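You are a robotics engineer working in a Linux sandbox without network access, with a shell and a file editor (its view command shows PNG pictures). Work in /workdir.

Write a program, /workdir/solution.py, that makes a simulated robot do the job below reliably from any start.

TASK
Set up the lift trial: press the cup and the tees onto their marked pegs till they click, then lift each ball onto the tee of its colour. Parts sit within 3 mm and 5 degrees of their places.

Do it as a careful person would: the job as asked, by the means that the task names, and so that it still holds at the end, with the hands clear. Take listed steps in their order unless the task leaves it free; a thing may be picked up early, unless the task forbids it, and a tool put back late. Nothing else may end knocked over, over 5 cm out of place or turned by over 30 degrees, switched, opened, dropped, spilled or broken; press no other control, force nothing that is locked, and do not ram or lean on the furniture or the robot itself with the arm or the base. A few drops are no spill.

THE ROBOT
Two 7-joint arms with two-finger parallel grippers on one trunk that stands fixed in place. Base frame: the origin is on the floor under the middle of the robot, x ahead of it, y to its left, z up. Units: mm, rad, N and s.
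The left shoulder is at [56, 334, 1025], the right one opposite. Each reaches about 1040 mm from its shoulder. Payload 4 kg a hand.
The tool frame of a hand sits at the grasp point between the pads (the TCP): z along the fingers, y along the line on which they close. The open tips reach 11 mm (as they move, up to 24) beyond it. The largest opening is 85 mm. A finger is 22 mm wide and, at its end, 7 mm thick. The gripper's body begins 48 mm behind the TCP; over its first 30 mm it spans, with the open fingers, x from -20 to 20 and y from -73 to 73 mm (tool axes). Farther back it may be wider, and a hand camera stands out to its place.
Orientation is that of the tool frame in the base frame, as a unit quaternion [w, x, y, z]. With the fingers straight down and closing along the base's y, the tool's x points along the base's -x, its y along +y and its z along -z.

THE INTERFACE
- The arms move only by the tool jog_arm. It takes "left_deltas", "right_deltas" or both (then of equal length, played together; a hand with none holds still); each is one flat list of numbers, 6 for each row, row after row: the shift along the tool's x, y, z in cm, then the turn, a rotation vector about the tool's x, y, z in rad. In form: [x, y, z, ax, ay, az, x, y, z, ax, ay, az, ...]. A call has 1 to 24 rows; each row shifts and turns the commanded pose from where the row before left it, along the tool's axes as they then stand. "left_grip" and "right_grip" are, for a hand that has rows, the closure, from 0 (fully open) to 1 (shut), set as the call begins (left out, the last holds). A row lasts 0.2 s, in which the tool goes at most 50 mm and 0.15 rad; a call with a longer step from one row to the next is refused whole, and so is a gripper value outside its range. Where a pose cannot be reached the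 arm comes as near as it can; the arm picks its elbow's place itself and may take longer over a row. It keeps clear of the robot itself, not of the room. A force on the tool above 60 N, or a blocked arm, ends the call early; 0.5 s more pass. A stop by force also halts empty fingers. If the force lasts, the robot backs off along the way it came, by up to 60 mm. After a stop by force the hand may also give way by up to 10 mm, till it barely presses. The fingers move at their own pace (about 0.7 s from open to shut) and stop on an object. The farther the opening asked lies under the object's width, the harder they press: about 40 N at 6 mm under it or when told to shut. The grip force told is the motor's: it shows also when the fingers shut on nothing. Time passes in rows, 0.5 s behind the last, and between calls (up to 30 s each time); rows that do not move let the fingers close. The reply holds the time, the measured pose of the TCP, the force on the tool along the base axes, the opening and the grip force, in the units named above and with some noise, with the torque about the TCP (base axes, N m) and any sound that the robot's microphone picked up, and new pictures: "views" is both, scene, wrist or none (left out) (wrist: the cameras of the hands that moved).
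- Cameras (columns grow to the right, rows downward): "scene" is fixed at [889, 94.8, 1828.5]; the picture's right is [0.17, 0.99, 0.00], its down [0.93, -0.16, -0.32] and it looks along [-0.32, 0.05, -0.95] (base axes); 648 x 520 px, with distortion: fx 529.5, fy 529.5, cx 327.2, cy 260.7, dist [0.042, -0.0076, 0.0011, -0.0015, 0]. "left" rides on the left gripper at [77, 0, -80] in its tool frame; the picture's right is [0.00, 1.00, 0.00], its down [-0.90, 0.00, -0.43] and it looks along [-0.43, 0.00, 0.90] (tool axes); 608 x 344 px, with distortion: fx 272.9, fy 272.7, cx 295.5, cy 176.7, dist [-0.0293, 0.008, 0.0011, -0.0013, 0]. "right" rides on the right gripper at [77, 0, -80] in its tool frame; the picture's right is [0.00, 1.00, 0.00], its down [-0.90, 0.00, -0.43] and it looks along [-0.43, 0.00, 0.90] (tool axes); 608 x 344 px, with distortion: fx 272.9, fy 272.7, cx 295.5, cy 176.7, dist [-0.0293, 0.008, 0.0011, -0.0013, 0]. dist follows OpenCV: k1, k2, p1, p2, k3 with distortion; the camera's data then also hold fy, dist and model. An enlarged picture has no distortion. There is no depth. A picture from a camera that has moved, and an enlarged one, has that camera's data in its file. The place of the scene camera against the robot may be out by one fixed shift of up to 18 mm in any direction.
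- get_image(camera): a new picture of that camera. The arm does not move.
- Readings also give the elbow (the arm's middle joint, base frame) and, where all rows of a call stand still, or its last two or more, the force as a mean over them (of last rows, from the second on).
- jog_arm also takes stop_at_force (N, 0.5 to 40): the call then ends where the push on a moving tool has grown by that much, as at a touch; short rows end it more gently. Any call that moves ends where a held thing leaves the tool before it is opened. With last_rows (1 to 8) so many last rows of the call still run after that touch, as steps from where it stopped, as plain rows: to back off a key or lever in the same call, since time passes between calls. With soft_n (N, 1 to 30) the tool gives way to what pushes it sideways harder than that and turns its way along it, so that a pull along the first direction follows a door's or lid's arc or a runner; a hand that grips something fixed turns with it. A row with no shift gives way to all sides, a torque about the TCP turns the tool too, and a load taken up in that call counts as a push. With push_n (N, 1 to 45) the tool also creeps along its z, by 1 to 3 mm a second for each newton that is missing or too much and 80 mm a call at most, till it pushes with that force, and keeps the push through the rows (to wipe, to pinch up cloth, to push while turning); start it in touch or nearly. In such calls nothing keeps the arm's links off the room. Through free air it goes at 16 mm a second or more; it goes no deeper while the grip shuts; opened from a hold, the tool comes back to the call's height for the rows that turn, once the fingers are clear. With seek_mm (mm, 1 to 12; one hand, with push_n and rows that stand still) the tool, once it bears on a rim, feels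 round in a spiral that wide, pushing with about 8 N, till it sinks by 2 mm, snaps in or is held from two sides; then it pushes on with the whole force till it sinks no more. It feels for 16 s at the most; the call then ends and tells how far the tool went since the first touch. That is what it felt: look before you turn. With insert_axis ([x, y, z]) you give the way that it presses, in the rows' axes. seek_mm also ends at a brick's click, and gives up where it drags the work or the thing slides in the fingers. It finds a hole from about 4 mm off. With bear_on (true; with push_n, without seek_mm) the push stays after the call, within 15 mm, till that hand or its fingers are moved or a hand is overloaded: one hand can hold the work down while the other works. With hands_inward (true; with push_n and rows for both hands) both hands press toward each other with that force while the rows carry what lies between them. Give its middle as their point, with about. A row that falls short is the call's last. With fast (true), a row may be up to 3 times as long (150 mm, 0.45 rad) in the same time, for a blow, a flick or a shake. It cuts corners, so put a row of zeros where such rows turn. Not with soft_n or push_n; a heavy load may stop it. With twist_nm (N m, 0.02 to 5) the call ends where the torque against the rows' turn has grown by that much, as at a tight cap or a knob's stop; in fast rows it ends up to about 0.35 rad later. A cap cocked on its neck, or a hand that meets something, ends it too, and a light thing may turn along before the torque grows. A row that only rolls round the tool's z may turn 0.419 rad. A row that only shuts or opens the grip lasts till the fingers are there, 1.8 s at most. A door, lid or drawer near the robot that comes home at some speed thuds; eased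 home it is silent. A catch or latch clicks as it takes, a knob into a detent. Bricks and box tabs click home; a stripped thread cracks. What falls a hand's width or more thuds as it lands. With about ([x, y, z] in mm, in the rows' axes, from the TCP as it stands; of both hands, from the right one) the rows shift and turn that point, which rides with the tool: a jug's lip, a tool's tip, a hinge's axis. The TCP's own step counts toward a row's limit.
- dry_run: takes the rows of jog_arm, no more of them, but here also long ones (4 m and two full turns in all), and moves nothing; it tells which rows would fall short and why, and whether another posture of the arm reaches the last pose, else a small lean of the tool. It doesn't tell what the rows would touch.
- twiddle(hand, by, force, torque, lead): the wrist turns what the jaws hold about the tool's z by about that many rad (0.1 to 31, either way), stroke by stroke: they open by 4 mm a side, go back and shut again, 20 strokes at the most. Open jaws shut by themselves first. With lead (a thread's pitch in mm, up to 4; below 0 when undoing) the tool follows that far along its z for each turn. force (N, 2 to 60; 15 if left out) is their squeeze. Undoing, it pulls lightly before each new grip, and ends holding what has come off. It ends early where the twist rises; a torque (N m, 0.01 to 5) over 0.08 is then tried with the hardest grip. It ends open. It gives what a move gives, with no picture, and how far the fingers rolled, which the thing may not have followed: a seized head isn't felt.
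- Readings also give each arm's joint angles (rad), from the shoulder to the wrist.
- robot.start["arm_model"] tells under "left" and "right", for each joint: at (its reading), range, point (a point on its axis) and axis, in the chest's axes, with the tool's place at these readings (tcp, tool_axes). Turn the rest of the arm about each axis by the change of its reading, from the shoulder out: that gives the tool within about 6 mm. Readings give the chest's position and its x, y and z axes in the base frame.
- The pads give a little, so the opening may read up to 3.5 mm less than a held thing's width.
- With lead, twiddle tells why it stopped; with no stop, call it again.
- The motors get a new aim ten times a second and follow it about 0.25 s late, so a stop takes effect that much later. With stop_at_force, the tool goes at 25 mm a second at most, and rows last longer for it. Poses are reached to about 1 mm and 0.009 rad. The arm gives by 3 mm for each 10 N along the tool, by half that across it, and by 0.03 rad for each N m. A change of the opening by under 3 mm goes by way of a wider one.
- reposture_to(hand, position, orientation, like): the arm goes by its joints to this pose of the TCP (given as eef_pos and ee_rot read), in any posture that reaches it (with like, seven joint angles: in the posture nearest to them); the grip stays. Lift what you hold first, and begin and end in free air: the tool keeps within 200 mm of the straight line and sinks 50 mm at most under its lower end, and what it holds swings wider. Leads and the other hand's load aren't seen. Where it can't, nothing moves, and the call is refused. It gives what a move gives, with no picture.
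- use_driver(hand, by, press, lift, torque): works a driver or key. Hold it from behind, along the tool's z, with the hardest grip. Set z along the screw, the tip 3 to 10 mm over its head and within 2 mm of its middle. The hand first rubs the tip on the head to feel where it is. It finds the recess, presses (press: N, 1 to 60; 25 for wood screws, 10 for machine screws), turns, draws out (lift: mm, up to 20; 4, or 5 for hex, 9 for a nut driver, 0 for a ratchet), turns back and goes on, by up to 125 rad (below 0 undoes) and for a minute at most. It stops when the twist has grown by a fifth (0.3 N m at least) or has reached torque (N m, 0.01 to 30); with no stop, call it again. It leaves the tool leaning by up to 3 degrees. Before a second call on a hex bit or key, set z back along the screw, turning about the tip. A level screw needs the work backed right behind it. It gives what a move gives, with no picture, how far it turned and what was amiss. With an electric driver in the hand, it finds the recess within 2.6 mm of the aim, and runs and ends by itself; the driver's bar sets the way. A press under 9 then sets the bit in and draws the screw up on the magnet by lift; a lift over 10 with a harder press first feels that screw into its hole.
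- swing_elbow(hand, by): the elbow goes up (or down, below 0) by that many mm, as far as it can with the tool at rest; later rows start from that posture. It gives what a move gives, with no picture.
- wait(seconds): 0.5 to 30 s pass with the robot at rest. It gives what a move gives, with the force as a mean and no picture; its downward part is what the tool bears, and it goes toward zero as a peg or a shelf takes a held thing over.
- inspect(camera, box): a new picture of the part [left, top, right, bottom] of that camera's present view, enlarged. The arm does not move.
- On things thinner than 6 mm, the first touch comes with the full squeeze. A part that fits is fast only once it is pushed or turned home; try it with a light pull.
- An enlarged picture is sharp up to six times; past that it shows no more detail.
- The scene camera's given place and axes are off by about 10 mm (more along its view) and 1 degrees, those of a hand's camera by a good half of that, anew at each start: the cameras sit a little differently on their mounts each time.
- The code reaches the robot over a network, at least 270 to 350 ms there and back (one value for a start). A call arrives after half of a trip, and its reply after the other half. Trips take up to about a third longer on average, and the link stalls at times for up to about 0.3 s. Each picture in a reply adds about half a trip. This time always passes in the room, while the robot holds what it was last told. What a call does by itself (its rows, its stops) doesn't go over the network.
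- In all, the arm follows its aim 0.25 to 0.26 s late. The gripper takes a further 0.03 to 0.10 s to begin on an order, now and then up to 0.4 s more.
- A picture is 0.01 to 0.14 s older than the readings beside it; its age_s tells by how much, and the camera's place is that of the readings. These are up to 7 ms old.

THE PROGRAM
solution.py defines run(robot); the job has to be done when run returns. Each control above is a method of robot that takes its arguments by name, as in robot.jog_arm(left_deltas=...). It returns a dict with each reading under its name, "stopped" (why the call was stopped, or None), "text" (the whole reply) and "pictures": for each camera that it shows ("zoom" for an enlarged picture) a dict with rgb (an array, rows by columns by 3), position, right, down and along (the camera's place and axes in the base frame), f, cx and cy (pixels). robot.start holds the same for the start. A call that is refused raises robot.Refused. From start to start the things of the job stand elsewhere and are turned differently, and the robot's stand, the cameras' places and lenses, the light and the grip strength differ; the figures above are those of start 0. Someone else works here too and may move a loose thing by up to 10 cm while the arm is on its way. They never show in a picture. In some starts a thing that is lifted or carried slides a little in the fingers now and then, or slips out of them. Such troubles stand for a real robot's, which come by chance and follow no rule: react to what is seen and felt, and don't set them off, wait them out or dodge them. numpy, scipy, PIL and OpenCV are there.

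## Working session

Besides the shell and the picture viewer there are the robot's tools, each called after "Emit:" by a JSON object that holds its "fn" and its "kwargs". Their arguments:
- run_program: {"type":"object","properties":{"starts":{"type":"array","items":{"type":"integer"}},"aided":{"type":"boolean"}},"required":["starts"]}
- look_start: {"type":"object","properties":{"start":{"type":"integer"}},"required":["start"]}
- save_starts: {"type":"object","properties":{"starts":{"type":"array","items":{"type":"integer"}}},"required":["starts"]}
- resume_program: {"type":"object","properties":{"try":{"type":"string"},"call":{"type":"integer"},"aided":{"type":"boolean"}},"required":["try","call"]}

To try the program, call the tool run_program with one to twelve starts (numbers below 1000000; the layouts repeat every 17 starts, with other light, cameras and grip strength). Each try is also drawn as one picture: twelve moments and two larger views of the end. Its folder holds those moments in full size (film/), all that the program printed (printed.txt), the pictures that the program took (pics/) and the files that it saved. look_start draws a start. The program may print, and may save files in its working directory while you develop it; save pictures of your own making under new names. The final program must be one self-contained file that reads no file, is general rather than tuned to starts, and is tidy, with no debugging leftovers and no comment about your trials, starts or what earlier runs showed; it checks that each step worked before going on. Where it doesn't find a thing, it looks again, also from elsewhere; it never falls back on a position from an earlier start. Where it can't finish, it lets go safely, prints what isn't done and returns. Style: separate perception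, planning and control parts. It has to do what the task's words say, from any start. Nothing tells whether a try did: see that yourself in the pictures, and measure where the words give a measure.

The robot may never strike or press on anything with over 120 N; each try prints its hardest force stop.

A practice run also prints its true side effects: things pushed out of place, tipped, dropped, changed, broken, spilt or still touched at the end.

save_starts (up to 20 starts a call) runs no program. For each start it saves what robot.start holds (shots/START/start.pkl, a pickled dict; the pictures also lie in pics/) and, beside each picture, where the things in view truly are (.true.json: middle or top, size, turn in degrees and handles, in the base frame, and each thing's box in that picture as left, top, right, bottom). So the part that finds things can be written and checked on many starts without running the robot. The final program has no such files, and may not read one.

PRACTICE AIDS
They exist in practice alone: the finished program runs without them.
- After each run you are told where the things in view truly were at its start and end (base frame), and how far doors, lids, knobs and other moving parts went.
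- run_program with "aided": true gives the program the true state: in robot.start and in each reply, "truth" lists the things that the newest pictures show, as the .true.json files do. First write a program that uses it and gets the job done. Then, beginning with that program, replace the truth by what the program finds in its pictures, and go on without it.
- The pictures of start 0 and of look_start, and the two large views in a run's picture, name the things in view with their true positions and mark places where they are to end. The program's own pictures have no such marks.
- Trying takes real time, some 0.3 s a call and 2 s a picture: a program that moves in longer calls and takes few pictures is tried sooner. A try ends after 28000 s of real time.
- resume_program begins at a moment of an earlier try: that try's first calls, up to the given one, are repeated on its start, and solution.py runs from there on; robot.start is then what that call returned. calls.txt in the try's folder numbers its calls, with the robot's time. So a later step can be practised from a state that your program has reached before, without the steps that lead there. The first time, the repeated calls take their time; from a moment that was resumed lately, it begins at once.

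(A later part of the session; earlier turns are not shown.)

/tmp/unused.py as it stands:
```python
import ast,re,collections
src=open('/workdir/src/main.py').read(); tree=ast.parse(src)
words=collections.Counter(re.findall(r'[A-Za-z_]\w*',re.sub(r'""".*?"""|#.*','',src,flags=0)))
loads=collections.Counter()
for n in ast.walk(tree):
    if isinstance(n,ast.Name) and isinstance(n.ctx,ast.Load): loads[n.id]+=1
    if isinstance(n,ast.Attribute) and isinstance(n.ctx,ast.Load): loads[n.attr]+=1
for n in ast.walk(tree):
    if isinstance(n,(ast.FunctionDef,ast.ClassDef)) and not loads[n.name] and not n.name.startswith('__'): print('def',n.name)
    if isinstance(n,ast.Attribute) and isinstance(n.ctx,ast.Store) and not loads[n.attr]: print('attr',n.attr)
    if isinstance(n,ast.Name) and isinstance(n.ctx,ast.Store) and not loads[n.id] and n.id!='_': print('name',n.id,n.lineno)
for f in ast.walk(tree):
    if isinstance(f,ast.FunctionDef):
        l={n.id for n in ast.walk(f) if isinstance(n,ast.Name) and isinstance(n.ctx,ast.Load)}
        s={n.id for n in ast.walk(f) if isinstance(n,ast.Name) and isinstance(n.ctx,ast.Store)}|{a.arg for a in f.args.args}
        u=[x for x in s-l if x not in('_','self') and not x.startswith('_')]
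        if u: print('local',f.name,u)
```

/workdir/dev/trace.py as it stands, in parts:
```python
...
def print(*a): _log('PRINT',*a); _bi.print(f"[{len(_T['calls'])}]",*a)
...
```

Emit:
{"fn": "run_program", "kwargs": {"starts": [400,401,402,403,404,405,406,407,408,409,410,411]}}

```text
start 400: the program ran to its end; ended at 506 s after 297 calls; force stops 0; side effects: none; picture: runs/034_start400/film.png
truly, at the start (base frame, mm): trial board middle [740.0, -6.0, 741.0], turned -90.0 degrees; practice ball middle [712.0, 298.0, 764.0], turned -165.0 degrees; practice ball middle [664.0, 254.0, 764.0], turned -165.0 degrees; practice ball middle [697.0, 356.0, 764.0], turned -165.0 degrees; practice ball middle [649.0, 312.0, 764.0], turned -165.0 degrees; practice ball middle [728.0, 240.0, 764.0], turned -165.0 degrees; red tee middle [646.0, 8.0, 748.0], turned -84.0 degrees; yellow tee middle [649.0, 87.0, 760.0], turned -111.0 degrees; green tee middle [643.0, -90.0, 773.0], turned -84.0 degrees; blue tee middle [750.0, -255.0, 785.0], turned -100.0 degrees; purple tee middle [629.0, -187.0, 798.0], turned -108.0 degrees; catch cup middle [622.0, -262.0, 763.0], turned -67.0 degrees; ball rest middle [684.0, 290.0, 738.0], turned -75.0 degrees
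truly, at the end (base frame, mm): trial board middle [740.0, -6.0, 741.0], turned -90.0 degrees; practice ball middle [743.0, 144.0, 793.0], turned -168.0 degrees; practice ball middle [743.0, 86.0, 818.0], turned -155.0 degrees; practice ball middle [744.0, 28.0, 843.0], turned 129.0 degrees; practice ball middle [744.0, -30.0, 868.0], turned 143.0 degrees; practice ball middle [744.0, -88.0, 893.0], turned 161.0 degrees; red tee middle [743.0, 144.0, 759.0], turned -48.0 degrees; yellow tee middle [743.0, 86.0, 771.0], turned -108.0 degrees; green tee middle [744.0, 28.0, 784.0], turned -72.0 degrees; blue tee middle [744.0, -30.0, 796.0], turned -82.0 degrees; purple tee middle [744.0, -88.0, 809.0], turned -103.0 degrees; catch cup middle [745.0, -156.0, 774.0], turned -105.0 degrees; ball rest middle [685.0, 290.0, 738.0], turned -75.0 degrees
truly, parts that move: space bar slides from 0 (shut) to 1 (open) mm: -0 at the start, -0 to -0 on the way, -0 at the end
Setback: the yellow tee slipped out of the fingers.
The lift trial is set up.

start 401: the program ran to its end; ended at 521 s after 285 calls; force stops 0; side effects: none; picture: runs/034_start401/film.png
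truly, at the start (base frame, mm): trial board middle [731.0, 8.0, 741.0], turned -91.0 degrees; practice ball middle [711.0, 321.0, 764.0], turned 149.0 degrees; practice ball middle [646.0, 325.0, 764.0], turned 149.0 degrees; practice ball middle [742.0, 372.0, 764.0], turned 149.0 degrees; practice ball middle [677.0, 377.0, 764.0], turned 149.0 degrees; practice ball middle [679.0, 270.0, 764.0], turned 149.0 degrees; red tee middle [622.0, 23.0, 748.0], turned -94.0 degrees; yellow tee middle [645.0, 87.0, 760.0], turned -68.0 degrees; green tee middle [590.0, -58.0, 773.0], turned -99.0 degrees; blue tee middle [632.0, -170.0, 785.0], turned -111.0 degrees; purple tee middle [745.0, -305.0, 798.0], turned -76.0 degrees; catch cup middle [632.0, -253.0, 763.0], turned -82.0 degrees; ball rest middle [686.0, 336.0, 738.0], turned -121.0 degrees; table tennis ball middle [885.0, 420.0, 754.0], turned 179.0 degrees; usb stick middle [886.0, 275.0, 734.0], turned -110.0 degrees; table tennis ball middle [870.0, 485.0, 754.0], turned -15.0 degrees
truly, at the end (base frame, mm): trial board middle [731.0, 8.0, 741.0], turned -91.0 degrees; practice ball middle [737.0, 158.0, 793.0], turned 75.0 degrees; practice ball middle [736.0, 100.0, 818.0], turned 0.0 degrees; practice ball middle [735.0, 42.0, 843.0], turned 103.0 degrees; practice ball middle [734.0, -16.0, 868.0], turned 100.0 degrees; practice ball middle [734.0, -74.0, 893.0], turned 114.0 degrees; red tee middle [737.0, 158.0, 759.0], turned -77.0 degrees; yellow tee middle [736.0, 100.0, 771.0], turned -63.0 degrees; green tee middle [735.0, 42.0, 784.0], turned -86.0 degrees; blue tee middle [734.0, -16.0, 796.0], turned -102.0 degrees; purple tee middle [734.0, -74.0, 809.0], turned -57.0 degrees;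 catch cup middle [733.0, -142.0, 774.0], turned -115.0 degrees; ball rest middle [686.0, 336.0, 738.0], turned -121.0 degrees
truly, parts that move: space bar slides from 0 (shut) to 1 (open) mm: -0 at the start, -0 to -0 on the way, -0 at the end; laptop power button slides from 0 (shut) to 1 (open) mm: -0 at the start, -0 to -0 on the way, -0 at the end
Setback: the red tee has moved.
The lift trial is set up.

start 402: the program ran to its end; ended at 500 s after 292 calls; force stops 0; side effects: none; picture: runs/034_start402/film.png
truly, at the start (base frame, mm): trial board middle [731.0, -1.0, 741.0], turned -91.0 degrees; practice ball middle [697.0, 326.0, 764.0], turned 145.0 degrees; practice ball middle [632.0, 334.0, 764.0], turned 145.0 degrees; practice ball middle [731.0, 375.0, 764.0], turned 145.0 degrees; practice ball middle [666.0, 383.0, 764.0], turned 145.0 degrees; practice ball middle [663.0, 276.0, 764.0], turned 145.0 degrees; red tee middle [628.0, 65.0, 748.0], turned -116.0 degrees; yellow tee middle [643.0, 146.0, 760.0], turned -67.0 degrees; green tee middle [653.0, -87.0, 773.0], turned -96.0 degrees; blue tee middle [753.0, -277.0, 785.0], turned -88.0 degrees; purple tee middle [685.0, -344.0, 798.0], turned -94.0 degrees; catch cup middle [621.0, -234.0, 763.0], turned -89.0 degrees; ball rest middle [673.0, 342.0, 738.0], turned -125.0 degrees
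truly, at the end (base frame, mm): trial board middle [731.0, -1.0, 741.0], turned -91.0 degrees; practice ball middle [738.0, 149.0, 793.0], turned 71.0 degrees; practice ball middle [737.0, 91.0, 818.0], turned 9.0 degrees; practice ball middle [736.0, 33.0, 843.0], turned 98.0 degrees; practice ball middle [734.0, -25.0, 868.0], turned 92.0 degrees; practice ball middle [733.0, -83.0, 893.0], turned 108.0 degrees; red tee middle [738.0, 149.0, 759.0], turned -116.0 degrees; yellow tee middle [737.0, 91.0, 771.0], turned -73.0 degrees; green tee middle [736.0, 33.0, 784.0], turned -90.0 degrees; blue tee middle [734.0, -25.0, 796.0], turned -68.0 degrees; purple tee middle [733.0, -83.0, 809.0], turned -72.0 degrees; catch cup middle [731.0, -151.0, 774.0], turned -99.0 degrees; ball rest middle [673.0, 343.0, 738.0], turned -125.0 degrees
truly, parts that move: space bar slides from 0 (shut) to 1 (open) mm: -0 at the start, -0 to -0 on the way, -0 at the end; laptop power button slides from 0 (shut) to 1 (open) mm: -0 at the start, -0 to -0 on the way, -0 at the end
Setback: the cup slipped out of the fingers.
The lift trial is set up.

start 403: the program ran to its end; ended at 498 s after 288 calls; force stops 0; side effects: none; picture: runs/034_start403/film.png
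truly, at the start (base frame, mm): trial board middle [733.0, 15.0, 741.0], turned -88.0 degrees; practice ball middle [688.0, 307.0, 764.0], turned 172.0 degrees; practice ball middle [627.0, 285.0, 764.0], turned 172.0 degrees; practice ball middle [697.0, 367.0, 764.0], turned 172.0 degrees; practice ball middle [635.0, 345.0, 764.0], turned 172.0 degrees; practice ball middle [680.0, 248.0, 764.0], turned 172.0 degrees; red tee middle [642.0, 41.0, 748.0], turned -89.0 degrees; yellow tee middle [625.0, 123.0, 760.0], turned -101.0 degrees; green tee middle [635.0, -111.0, 773.0], turned -111.0 degrees; blue tee middle [755.0, -258.0, 785.0], turned -102.0 degrees; purple tee middle [660.0, -341.0, 798.0], turned -72.0 degrees; catch cup middle [618.0, -227.0, 763.0], turned -68.0 degrees; ball rest middle [660.0, 311.0, 738.0], turned -98.0 degrees
truly, at the end (base frame, mm): trial board middle [733.0, 15.0, 741.0], turned -88.0 degrees; practice ball middle [731.0, 165.0, 793.0], turned 71.0 degrees; practice ball middle [734.0, 107.0, 818.0], turned -142.0 degrees; practice ball middle [736.0, 49.0, 843.0], turned 126.0 degrees; practice ball middle [738.0, -9.0, 868.0], turned 134.0 degrees; practice ball middle [741.0, -67.0, 893.0], turned 138.0 degrees; yellow tee middle [734.0, 107.0, 771.0], turned -99.0 degrees; green tee middle [736.0, 49.0, 784.0], turned -96.0 degrees; blue tee middle [738.0, -9.0, 796.0], turned -82.0 degrees; purple tee middle [741.0, -67.0, 809.0], turned -50.0 degrees; catch cup middle [744.0, -135.0, 774.0], turned -63.0 degrees; ball rest middle [660.0, 310.0, 738.0], turned -98.0 degrees
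truly, parts that move: space bar slides from 0 (shut) to 1 (open) mm: -0 at the start, -0 to -0 on the way, -0 at the end; laptop power button slides from 0 (shut) to 1 (open) mm: -0 at the start, -0 to -0 on the way, -0 at the end
Setback: the red tee is not seen where it was.
The lift trial is set up.

start 404: the program ran to its end; ended at 497 s after 275 calls; force stops 0; side effects: none; picture: runs/034_start404/film.png
truly, at the start (base frame, mm): trial board middle [741.0, -2.0, 741.0], turned -88.0 degrees; practice ball middle [743.0, 305.0, 764.0], turned 177.0 degrees; practice ball middle [683.0, 278.0, 764.0], turned 177.0 degrees; practice ball middle [746.0, 364.0, 764.0], turned 177.0 degrees; practice ball middle [686.0, 338.0, 764.0], turned 177.0 degrees; practice ball middle [740.0, 245.0, 764.0], turned 177.0 degrees; red tee middle [631.0, -16.0, 748.0], turned -84.0 degrees; yellow tee middle [602.0, 60.0, 760.0], turned -103.0 degrees; green tee middle [637.0, -82.0, 773.0], turned -78.0 degrees; blue tee middle [739.0, -249.0, 785.0], turned -93.0 degrees; purple tee middle [652.0, -275.0, 798.0], turned -91.0 degrees; catch cup middle [630.0, -157.0, 763.0], turned -73.0 degrees
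truly, at the end (base frame, mm): trial board middle [741.0, -2.0, 741.0], turned -88.0 degrees; practice ball middle [739.0, 148.0, 793.0], turned -166.0 degrees; practice ball middle [741.0, 90.0, 818.0], turned -150.0 degrees; practice ball middle [744.0, 32.0, 843.0], turned 130.0 degrees; practice ball middle [746.0, -25.0, 868.0], turned 129.0 degrees; practice ball middle [749.0, -83.0, 893.0], turned 142.0 degrees; red tee middle [739.0, 148.0, 759.0], turned -18.0 degrees; yellow tee middle [741.0, 90.0, 771.0], turned -107.0 degrees; green tee middle [744.0, 32.0, 784.0], turned -74.0 degrees; blue tee middle [746.0, -25.0, 796.0], turned -76.0 degrees; purple tee middle [749.0, -83.0, 809.0], turned -77.0 degrees; catch cup middle [752.0, -151.0, 774.0], turned -85.0 degrees; ball rest middle [713.0, 306.0, 738.0], turned -93.0 degrees
truly, parts that move: space bar slides from 0 (shut) to 1 (open) mm: -0 at the start, -0 to -0 on the way, -0 at the end; laptop power button slides from 0 (shut) to 1 (open) mm: -0 at the start, -0 to -0 on the way, -0 at the end
The lift trial is set up.

start 405: the program ran to its end; ended at 540 s after 297 calls; force stops 0; side effects: none; picture: runs/034_start405/film.png
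truly, at the start (base frame, mm): trial board middle [741.0, -1.0, 741.0], turned -92.0 degrees; practice ball middle [734.0, 334.0, 764.0], turned -158.0 degrees; practice ball middle [691.0, 285.0, 764.0], turned -158.0 degrees; practice ball middle [712.0, 390.0, 764.0], turned -158.0 degrees; practice ball middle [669.0, 341.0, 764.0], turned -158.0 degrees; practice ball middle [756.0, 279.0, 764.0], turned -158.0 degrees; red tee middle [650.0, 35.0, 748.0], turned -89.0 degrees; yellow tee middle [581.0, 51.0, 760.0], turned -55.0 degrees; green tee middle [614.0, -56.0, 773.0], turned -124.0 degrees; blue tee middle [619.0, -143.0, 785.0], turned -78.0 degrees; purple tee middle [608.0, -313.0, 798.0], turned -106.0 degrees; catch cup middle [605.0, -233.0, 763.0], turned -91.0 degrees; ball rest middle [707.0, 324.0, 738.0], turned -68.0 degrees; table tennis ball middle [885.0, 420.0, 754.0], turned 179.0 degrees; usb stick middle [886.0, 275.0, 734.0], turned -110.0 degrees; table tennis ball middle [870.0, 485.0, 754.0], turned -15.0 degrees
truly, at the end (base frame, mm): trial board middle [741.0, -1.0, 741.0], turned -92.0 degrees; practice ball middle [749.0, 149.0, 793.0], turned -164.0 degrees; practice ball middle [748.0, 91.0, 818.0], turned -154.0 degrees; practice ball middle [746.0, 33.0, 843.0], turned 133.0 degrees; practice ball middle [744.0, -25.0, 868.0], turned 160.0 degrees; practice ball middle [742.0, -83.0, 893.0], turned 163.0 degrees; red tee middle [749.0, 149.0, 759.0], turned -77.0 degrees; yellow tee middle [748.0, 91.0, 771.0], turned -47.0 degrees; green tee middle [746.0, 33.0, 784.0], turned -113.0 degrees; blue tee middle [744.0, -25.0, 796.0], turned -66.0 degrees; purple tee middle [742.0, -83.0, 809.0], turned -88.0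 degrees; catch cup middle [741.0, -151.0, 774.0], turned -27.0 degrees; ball rest middle [707.0, 323.0, 738.0], turned -69.0 degrees
truly, parts that move: space bar slides from 0 (shut) to 1 (open) mm: -0 at the start, -0 to -0 on the way, -0 at the end; laptop power button slides from 0 (shut) to 1 (open) mm: -0 at the start, -0 to -0 on the way, -0 at the end
The lift trial is set up.

start 406: the program ran to its end; ended at 522 s after 288 calls; force stops 0; side effects: none; picture: runs/034_start406/film.png
truly, at the start (base frame, mm): trial board middle [730.0, -17.0, 741.0], turned -89.0 degrees; practice ball middle [768.0, 280.0, 764.0], turned -176.0 degrees; practice ball middle [712.0, 246.0, 764.0], turned -176.0 degrees; practice ball middle [765.0, 340.0, 764.0], turned -176.0 degrees; practice ball middle [709.0, 306.0, 764.0], turned -176.0 degrees; practice ball middle [772.0, 220.0, 764.0], turned -176.0 degrees; red tee middle [625.0, -53.0, 748.0], turned -70.0 degrees; yellow tee middle [616.0, 107.0, 760.0], turned -71.0 degrees; green tee middle [581.0, 19.0, 773.0], turned -88.0 degrees; blue tee middle [708.0, -245.0, 785.0], turned -65.0 degrees; purple tee middle [764.0, -320.0, 798.0], turned -95.0 degrees; catch cup middle [631.0, -268.0, 763.0], turned -115.0 degrees; ball rest middle [739.0, 278.0, 738.0], turned -86.0 degrees
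truly, at the end (base frame, mm): trial board middle [730.0, -17.0, 741.0], turned -89.0 degrees; practice ball middle [732.0, 133.0, 793.0], turned 71.0 degrees; practice ball middle [732.0, 75.0, 818.0], turned -152.0 degrees; practice ball middle [733.0, 17.0, 843.0], turned 128.0 degrees; practice ball middle [734.0, -41.0, 868.0], turned 132.0 degrees; practice ball middle [735.0, -99.0, 893.0], turned 173.0 degrees; red tee middle [732.0, 133.0, 759.0], turned 49.0 degrees; yellow tee middle [732.0, 75.0, 771.0], turned -70.0 degrees; green tee middle [733.0, 17.0, 784.0], turned -83.0 degrees; blue tee middle [734.0, -41.0, 796.0], turned -51.0 degrees; purple tee middle [735.0, -99.0, 809.0], turned -77.0 degrees; catch cup middle [736.0, -167.0, 774.0], turned -157.0 degrees; ball rest middle [739.0, 277.0, 738.0], turned -86.0 degrees
truly, parts that move: space bar slides from 0 (shut) to 1 (open) mm: -0 at the start, -0 to -0 on the way, -0 at the end
Setback: the red tee slipped out of the fingers.
The lift trial is set up.

start 407: the program ran to its end; ended at 479 s after 267 calls; force stops 0; side effects: none; picture: runs/034_start407/film.png
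truly, at the start (base frame, mm): trial board middle [745.0, 0.0, 741.0], turned -90.0 degrees; practice ball middle [682.0, 328.0, 764.0], turned 149.0 degrees; practice ball middle [617.0, 332.0, 764.0], turned 149.0 degrees; practice ball middle [712.0, 379.0, 764.0], turned 149.0 degrees; practice ball middle [647.0, 383.0, 764.0], turned 149.0 degrees; practice ball middle [651.0, 276.0, 764.0], turned 149.0 degrees; red tee middle [656.0, 35.0, 748.0], turned -92.0 degrees; yellow tee middle [588.0, 65.0, 760.0], turned -100.0 degrees; green tee middle [571.0, 4.0, 773.0], turned -80.0 degrees; blue tee middle [708.0, -256.0, 785.0], turned -70.0 degrees; purple tee middle [666.0, -329.0, 798.0], turned -58.0 degrees; catch cup middle [596.0, -196.0, 763.0], turned -68.0 degrees; ball rest middle [657.0, 343.0, 738.0], turned -121.0 degrees
truly, at the end (base frame, mm): trial board middle [745.0, 0.0, 741.0], turned -90.0 degrees; practice ball middle [749.0, 150.0, 793.0], turned 74.0 degrees; practice ball middle [749.0, 92.0, 818.0], turned 25.0 degrees; practice ball middle [749.0, 34.0, 843.0], turned 101.0 degrees; practice ball middle [749.0, -24.0, 868.0], turned 96.0 degrees; practice ball middle [749.0, -82.0, 893.0], turned 117.0 degrees; red tee middle [749.0, 150.0, 759.0], turned -168.0 degrees; yellow tee middle [749.0, 92.0, 771.0], turned -25.0 degrees; green tee middle [749.0, 34.0, 784.0], turned -85.0 degrees; blue tee middle [749.0, -24.0, 796.0], turned -73.0 degrees; purple tee middle [749.0, -82.0, 809.0], turned -38.0 degrees; catch cup middle [749.0, -150.0, 774.0], turned -67.0 degrees; ball rest middle [657.0, 341.0, 738.0], turned -121.0 degrees
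truly, parts that move: space bar slides from 0 (shut) to 1 (open) mm: -0 at the start, -0 to -0 on the way, -0 at the end
The lift trial is set up.

start 408: the program ran to its end; ended at 506 s after 286 calls; force stops 0; side effects: none; picture: runs/034_start408/film.png
truly, at the start (base frame, mm): trial board middle [743.0, 6.0, 741.0], turned -90.0 degrees; practice ball middle [766.0, 347.0, 764.0], turned -177.0 degrees; practice ball middle [709.0, 313.0, 764.0], turned -177.0 degrees; practice ball middle [762.0, 407.0, 764.0], turned -177.0 degrees; practice ball middle [706.0, 373.0, 764.0], turned -177.0 degrees; practice ball middle [769.0, 287.0, 764.0], turned -177.0 degrees; red tee middle [655.0, 5.0, 748.0], turned -80.0 degrees; yellow tee middle [646.0, 111.0, 760.0], turned -110.0 degrees; green tee middle [591.0, 6.0, 773.0], turned -73.0 degrees; blue tee middle [764.0, -241.0, 785.0], turned -106.0 degrees; purple tee middle [696.0, -318.0, 798.0], turned -60.0 degrees; catch cup middle [602.0, -186.0, 763.0], turned -98.0 degrees; ball rest middle [737.0, 345.0, 738.0], turned -87.0 degrees; usb stick middle [886.0, 275.0, 734.0], turned -110.0 degrees; table tennis ball middle [885.0, 420.0, 754.0], turned 179.0 degrees; table tennis ball middle [870.0, 485.0, 754.0], turned -15.0 degrees
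truly, at the end (base frame, mm): trial board middle [743.0, 6.0, 741.0], turned -90.0 degrees; practice ball middle [747.0, 156.0, 793.0], turned -162.0 degrees; practice ball middle [747.0, 98.0, 818.0], turned -161.0 degrees; practice ball middle [747.0, 40.0, 843.0], turned 134.0 degrees; practice ball middle [747.0, -18.0, 868.0], turned 133.0 degrees; practice ball middle [746.0, -76.0, 893.0], turned 148.0 degrees; red tee middle [747.0, 156.0, 759.0], turned -164.0 degrees; yellow tee middle [747.0, 98.0, 771.0], turned -115.0 degrees; green tee middle [747.0, 40.0, 784.0], turned -77.0 degrees; blue tee middle [747.0, -18.0, 796.0], turned -89.0 degrees; purple tee middle [746.0, -76.0, 809.0], turned -40.0 degrees; catch cup middle [746.0, -144.0, 774.0], turned -98.0 degrees; ball rest middle [737.0, 346.0, 738.0], turned -86.0 degrees
truly, parts that move: space bar slides from 0 (shut) to 1 (open) mm: -0 at the start, -0 to -0 on the way, -0 at the end; laptop power button slides from 0 (shut) to 1 (open) mm: -0 at the start, -0 to -0 on the way, -0 at the end
The lift trial is set up.

start 409: the program ran to its end; ended at 468 s after 261 calls; force stops 0; side effects: none; picture: runs/034_start409/film.png
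truly, at the start (base frame, mm): trial board middle [737.0, -14.0, 741.0], turned -92.0 degrees; practice ball middle [682.0, 303.0, 764.0], turned -168.0 degrees; practice ball middle [632.0, 261.0, 764.0], turned -168.0 degrees; practice ball middle [670.0, 362.0, 764.0], turned -168.0 degrees; practice ball middle [619.0, 320.0, 764.0], turned -168.0 degrees; practice ball middle [695.0, 244.0, 764.0], turned -168.0 degrees; red tee middle [652.0, -38.0, 748.0], turned -96.0 degrees; yellow tee middle [641.0, 99.0, 760.0], turned -77.0 degrees; green tee middle [645.0, -141.0, 773.0], turned -88.0 degrees; blue tee middle [757.0, -262.0, 785.0], turned -87.0 degrees; purple tee middle [695.0, -254.0, 798.0], turned -93.0 degrees; catch cup middle [598.0, -216.0, 763.0], turned -100.0 degrees; ball rest middle [654.0, 297.0, 738.0], turned -78.0 degrees
truly, at the end (base frame, mm): trial board middle [737.0, -14.0, 741.0], turned -92.0 degrees; practice ball middle [745.0, 136.0, 793.0], turned -161.0 degrees; practice ball middle [743.0, 78.0, 818.0], turned -161.0 degrees; practice ball middle [742.0, 20.0, 843.0], turned 134.0 degrees; practice ball middle [740.0, -38.0, 868.0], turned 144.0 degrees; practice ball middle [738.0, -96.0, 893.0], turned 157.0 degrees; red tee middle [745.0, 136.0, 759.0], turned -78.0 degrees; yellow tee middle [743.0, 78.0, 771.0], turned -83.0 degrees; green tee middle [742.0, 20.0, 784.0], turned -79.0 degrees; blue tee middle [740.0, -38.0, 796.0], turned -59.0 degrees; purple tee middle [738.0, -96.0, 809.0], turned -80.0 degrees; catch cup middle [736.0, -164.0, 774.0], turned -128.0 degrees; ball rest middle [654.0, 297.0, 738.0], turned -78.0 degrees
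truly, parts that move: space bar slides from 0 (shut) to 1 (open) mm: -0 at the start, -0 to -0 on the way, -0 at the end; laptop power button slides from 0 (shut) to 1 (open) mm: -0 at the start, -0 to -0 on the way, -0 at the end
The lift trial is set up.

start 410: the program ran to its end; ended at 481 s after 280 calls; force stops 0; side effects: none; picture: runs/034_start410/film.png
truly, at the start (base frame, mm): trial board middle [733.0, 8.0, 741.0], turned -91.0 degrees; practice ball middle [653.0, 317.0, 764.0], turned 179.0 degrees; practice ball middle [594.0, 288.0, 764.0], turned 179.0 degrees; practice ball middle [654.0, 377.0, 764.0], turned 179.0 degrees; practice ball middle [595.0, 348.0, 764.0], turned 179.0 degrees; practice ball middle [651.0, 257.0, 764.0], turned 179.0 degrees; red tee middle [637.0, -55.0, 748.0], turned -108.0 degrees; yellow tee middle [578.0, 65.0, 760.0], turned -73.0 degrees; green tee middle [570.0, -17.0, 773.0], turned -76.0 degrees; blue tee middle [758.0, -248.0, 785.0], turned -122.0 degrees; purple tee middle [739.0, -355.0, 798.0], turned -106.0 degrees; catch cup middle [590.0, -206.0, 763.0], turned -72.0 degrees; ball rest middle [624.0, 318.0, 738.0], turned -91.0 degrees
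truly, at the end (base frame, mm): trial board middle [733.0, 8.0, 741.0], turned -91.0 degrees; practice ball middle [740.0, 158.0, 793.0], turned 76.0 degrees; practice ball middle [739.0, 100.0, 818.0], turned -157.0 degrees; practice ball middle [738.0, 42.0, 843.0], turned 131.0 degrees; practice ball middle [737.0, -16.0, 868.0], turned 128.0 degrees; practice ball middle [736.0, -74.0, 893.0], turned 143.0 degrees; red tee middle [740.0, 158.0, 759.0], turned -147.0 degrees; yellow tee middle [739.0, 100.0, 771.0], turned -88.0 degrees; green tee middle [738.0, 42.0, 784.0], turned -79.0 degrees; blue tee middle [737.0, -16.0, 796.0], turned -104.0 degrees; purple tee middle [736.0, -74.0, 809.0], turned -83.0 degrees; catch cup middle [735.0, -142.0, 774.0], turned -70.0 degrees; ball rest middle [624.0, 316.0, 738.0], turned -92.0 degrees
truly, parts that move: space bar slides from 0 (shut) to 1 (open) mm: -0 at the start, -0 to -0 on the way, -0 at the end; laptop power button slides from 0 (shut) to 1 (open) mm: -0 at the start, -0 to -0 on the way, -0 at the end
The lift trial is set up.

start 411: the program ran to its end; ended at 468 s after 282 calls; force stops 0; side effects: none; picture: runs/034_start411/film.png
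truly, at the start (base frame, mm): trial board middle [747.0, 4.0, 741.0], turned -89.0 degrees; practice ball middle [679.0, 347.0, 764.0], turned -156.0 degrees; practice ball middle [638.0, 296.0, 764.0], turned -156.0 degrees; practice ball middle [654.0, 402.0, 764.0], turned -156.0 degrees; practice ball middle [613.0, 351.0, 764.0], turned -156.0 degrees; practice ball middle [703.0, 293.0, 764.0], turned -156.0 degrees; red tee middle [651.0, 23.0, 748.0], turned -70.0 degrees; yellow tee middle [593.0, 58.0, 760.0], turned -109.0 degrees; green tee middle [662.0, -56.0, 773.0], turned -105.0 degrees; blue tee middle [659.0, -142.0, 785.0], turned -84.0 degrees; purple tee middle [703.0, -292.0, 798.0], turned -107.0 degrees; catch cup middle [622.0, -266.0, 763.0], turned -69.0 degrees; ball rest middle [652.0, 335.0, 738.0], turned -66.0 degrees
truly, at the end (base frame, mm): trial board middle [747.0, 4.0, 741.0], turned -89.0 degrees; practice ball middle [748.0, 154.0, 793.0], turned -161.0 degrees; practice ball middle [749.0, 96.0, 818.0], turned -142.0 degrees; practice ball middle [750.0, 38.0, 843.0], turned 135.0 degrees; practice ball middle [751.0, -20.0, 868.0], turned 155.0 degrees; practice ball middle [752.0, -78.0, 893.0], turned 164.0 degrees; red tee middle [748.0, 154.0, 759.0], turned -26.0 degrees; yellow tee middle [749.0, 96.0, 771.0], turned -113.0 degrees; green tee middle [750.0, 38.0, 784.0], turned -131.0 degrees; blue tee middle [751.0, -20.0, 796.0], turned -77.0 degrees; purple tee middle [752.0, -78.0, 809.0], turned -91.0 degrees; catch cup middle [753.0, -146.0, 774.0], turned -111.0 degrees; ball rest middle [652.0, 335.0, 738.0], turned -66.0 degrees
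truly, parts that move: space bar slides from 0 (shut) to 1 (open) mm: -0 at the start, -0 to -0 on the way, -0 at the end
The lift trial is set up.
```

```bash
cd /workdir; cmp solution.py src/main.py && cmp solution.py /tmp/final_candidate3.py && echo same; awk 'length>120' solution.py; python3 /tmp/unused.py; for d in runs/034_*; do echo "$d: $(cat $d/printed.txt | tr '\n' '|')"; done; ls runs/034_start403 runs/034_start403/film
```

```text
same
def run
runs/034_start400: Setback: the yellow tee slipped out of the fingers.|The lift trial is set up.|
runs/034_start401: Setback: the red tee has moved.|The lift trial is set up.|
runs/034_start402: Setback: the cup slipped out of the fingers.|The lift trial is set up.|
runs/034_start403: Setback: the red tee is not seen where it was.|The lift trial is set up.|
runs/034_start404: The lift trial is set up.|
runs/034_start405: The lift trial is set up.|
runs/034_start406: Setback: the red tee slipped out of the fingers.|The lift trial is set up.|
runs/034_start407: The lift trial is set up.|
runs/034_start408: The lift trial is set up.|
runs/034_start409: The lift trial is set up.|
runs/034_start410: The lift trial is set up.|
runs/034_start411: The lift trial is set up.|
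runs/034_start403:
calls.txt
film
film.png
pics
printed.txt
solution.py

runs/034_start403/film:
00_0s.png
01_47s.png
02_71s.png
03_131s.png
04_157s.png
05_189s.png
06_239s.png
07_288s.png
08_357s.png
09_431s.png
10_462s.png
11_498s.png
```

View /workdir/runs/034_start403/film.png

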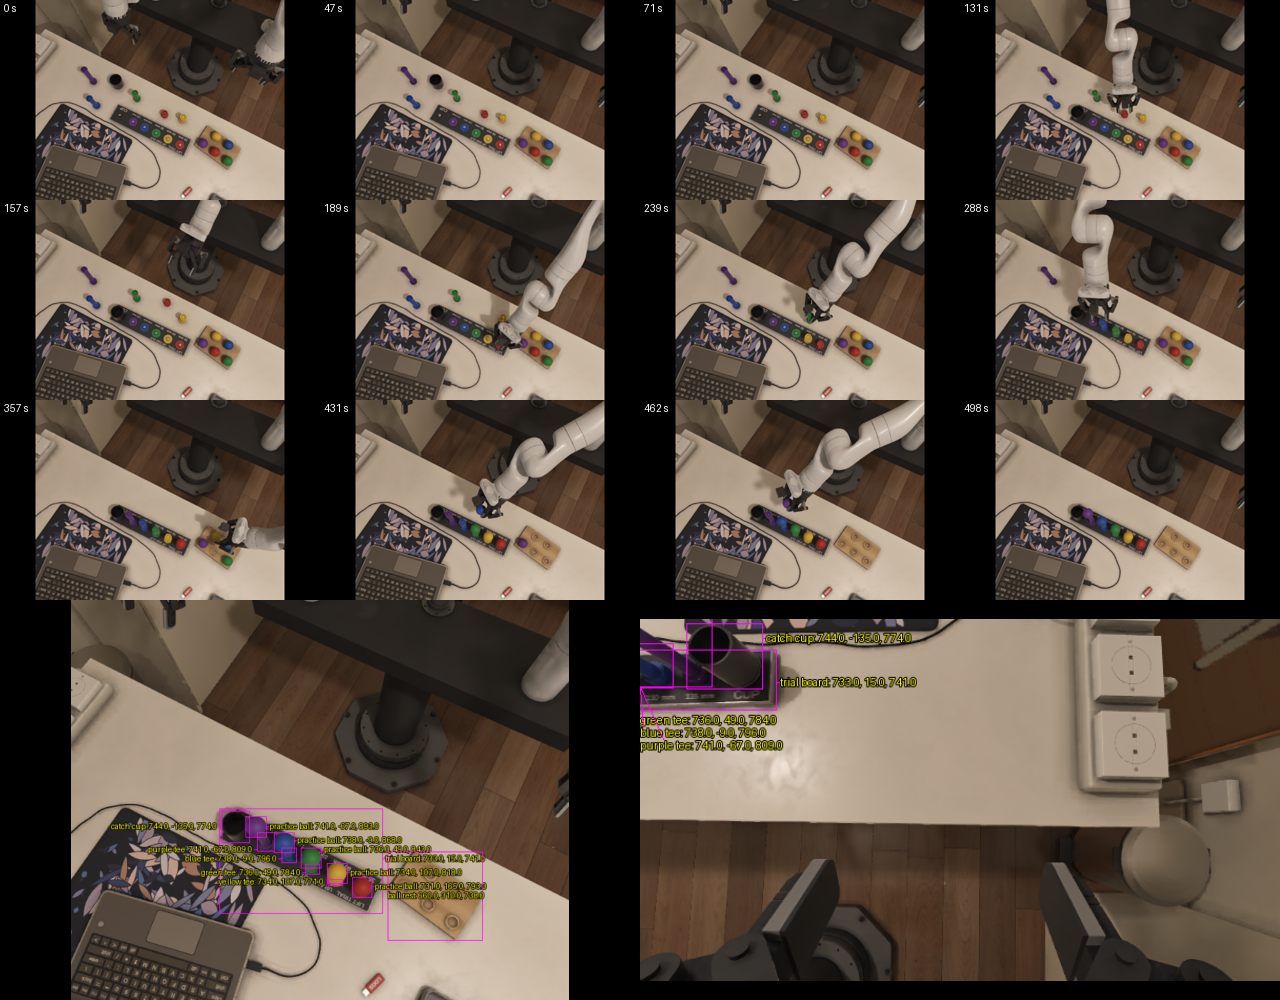

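```bash
cd /workdir; cat > /tmp/m.py <<'E'
import glob
from PIL import Image, ImageDraw
runs=sorted(glob.glob('/workdir/runs/034_*'))
M=Image.new('RGB',(3*520,4*230))
for i,d in enumerate(runs):
    fs=sorted((f for f in glob.glob(d+'/pics/*.png') if not f.endswith('scene.png')),key=lambda f:int(f.split('/')[-1].split('_')[0]))
    im=Image.open(fs[-1]).convert('RGB').crop((100,60,500,237)).resize((520,230),Image.LANCZOS)
    ImageDraw.Draw(im).text((4,4),d[-3:],fill=(255,255,0)); M.paste(im,(i%3*520,i//3*230))
M.save('/workdir/v/final_review.png')
E
python3 /tmp/m.py
```

```text
(no output)
```

View /workdir/v/final_review.png

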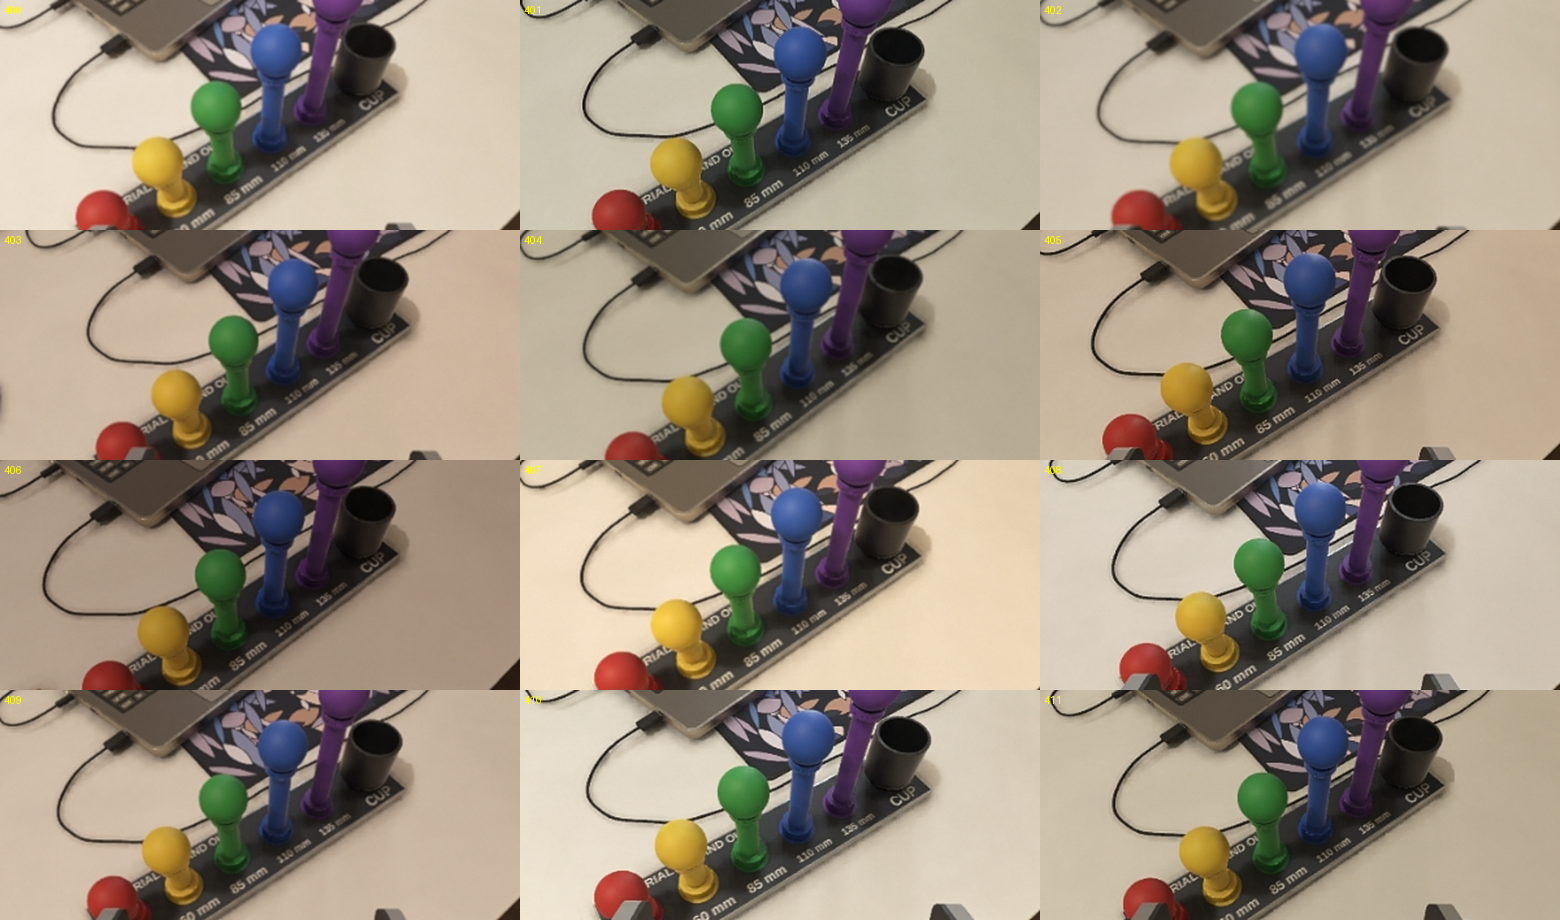

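```bash
cd /workdir; for s in 400 402 406; do echo == $s; grep -n "wait" runs/034_start$s/calls.txt; done; ls runs/034_start402/pics | head -50 | tr '\n' ' '; cat > /tmp/m2.py <<'E'
import glob
from PIL import Image, ImageDraw
key=lambda f:int(f.split('/')[-1].split('_')[0])
M=Image.new('RGB',(1216,344+400))
fs=sorted((f for f in glob.glob('/workdir/runs/034_start403/pics/*.png') if not f.endswith('scene.png')),key=key)
for i,f in enumerate(fs[-2:]): M.paste(Image.open(f).convert('RGB'),(608*i,0))
for i,s in enumerate((400,402,406)):
    d=f'/workdir/runs/034_start{s}'; calls=[l.split() for l in open(d+'/calls.txt') if l[:1].isdigit()]
    n=[k for k,c in enumerate(calls) if c[-1]=='wait'][0]
    shots=sum(c[-1]=='get_image' for c in calls[:n])
    pics=sorted((f for f in glob.glob(d+'/pics/*.png') if key(f)>0),key=key)
    f=[p for p in pics[shots:] if p.endswith('scene.png')][0]; print(s,calls[n],f)
    im=Image.open(f).convert('RGB').crop((130,120,450,436)).resize((405,400),Image.LANCZOS)
    ImageDraw.Draw(im).text((4,4),str(s),fill=(255,255,0)); M.paste(im,(405*i,344))
M.save('/workdir/v/final_slips.png')
E
python3 /tmp/m2.py
```

```text
== 400
91:91 191.2 s wait
== 402
48:48 119.9 s wait
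== 406
65:65 152.6 s wait
000_left.json 000_left.png 000_right.json 000_right.png 000_scene.json 000_scene.png 007_scene.json 007_scene.png 010_left.json 010_left.png 014_left.json 014_left.png 017_left.json 017_left.png 021_left.json 021_left.png 027_right.json 027_right.png 031_right.json 031_right.png 034_right.json 034_right.png 038_right.json 038_right.png 042_scene.json 042_scene.png 046_right.json 046_right.png 047_scene.json 047_scene.png 052_right.json 052_right.png 064_scene.json 064_scene.png 067_right.json 067_right.png 071_right.json 071_right.png 072_scene.json 072_scene.png 075_right.json 075_right.png 076_scene.json 076_scene.png 078_right.json 078_right.png 083_right.json 083_right.png 084_scene.json 084_scene.png 400 ['91', '191.2', 's', 'wait'] /workdir/runs/034_start400/pics/113_scene.png
402 ['48', '119.9', 's', 'wait'] /workdir/runs/034_start402/pics/064_scene.png
406 ['65', '152.6', 's', 'wait'] /workdir/runs/034_start406/pics/083_scene.png
```

View /workdir/v/final_slips.png

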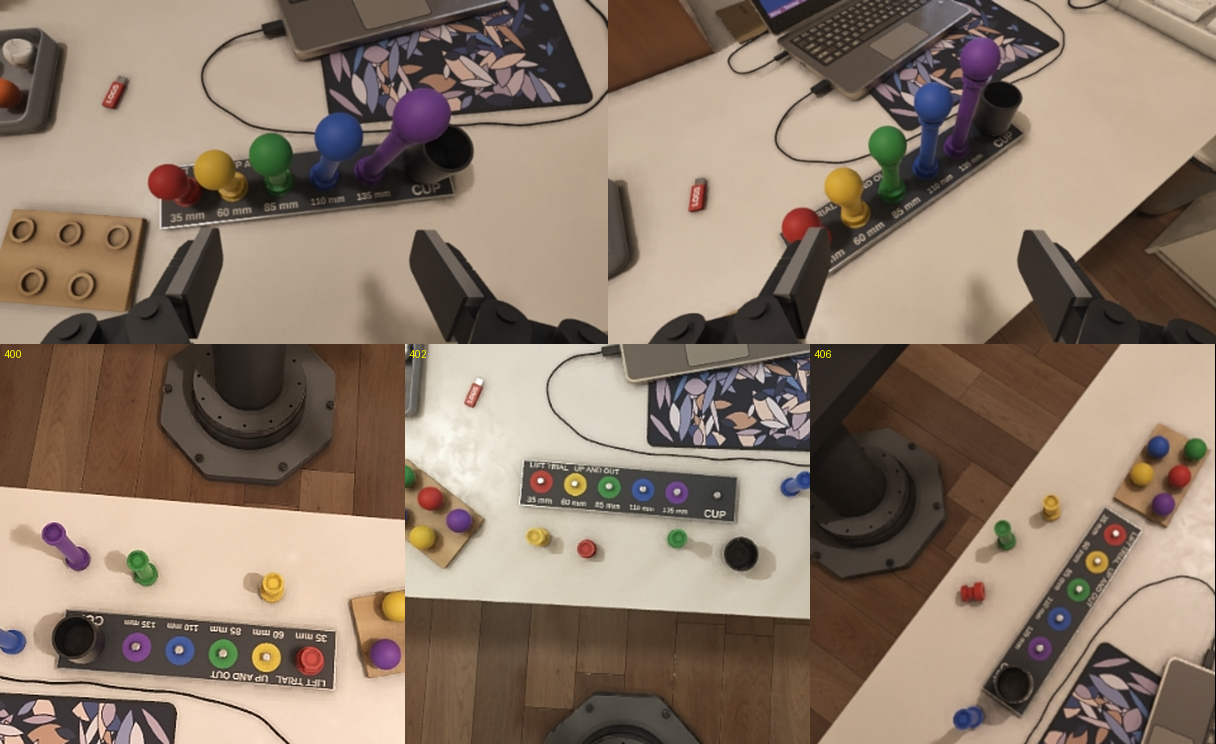

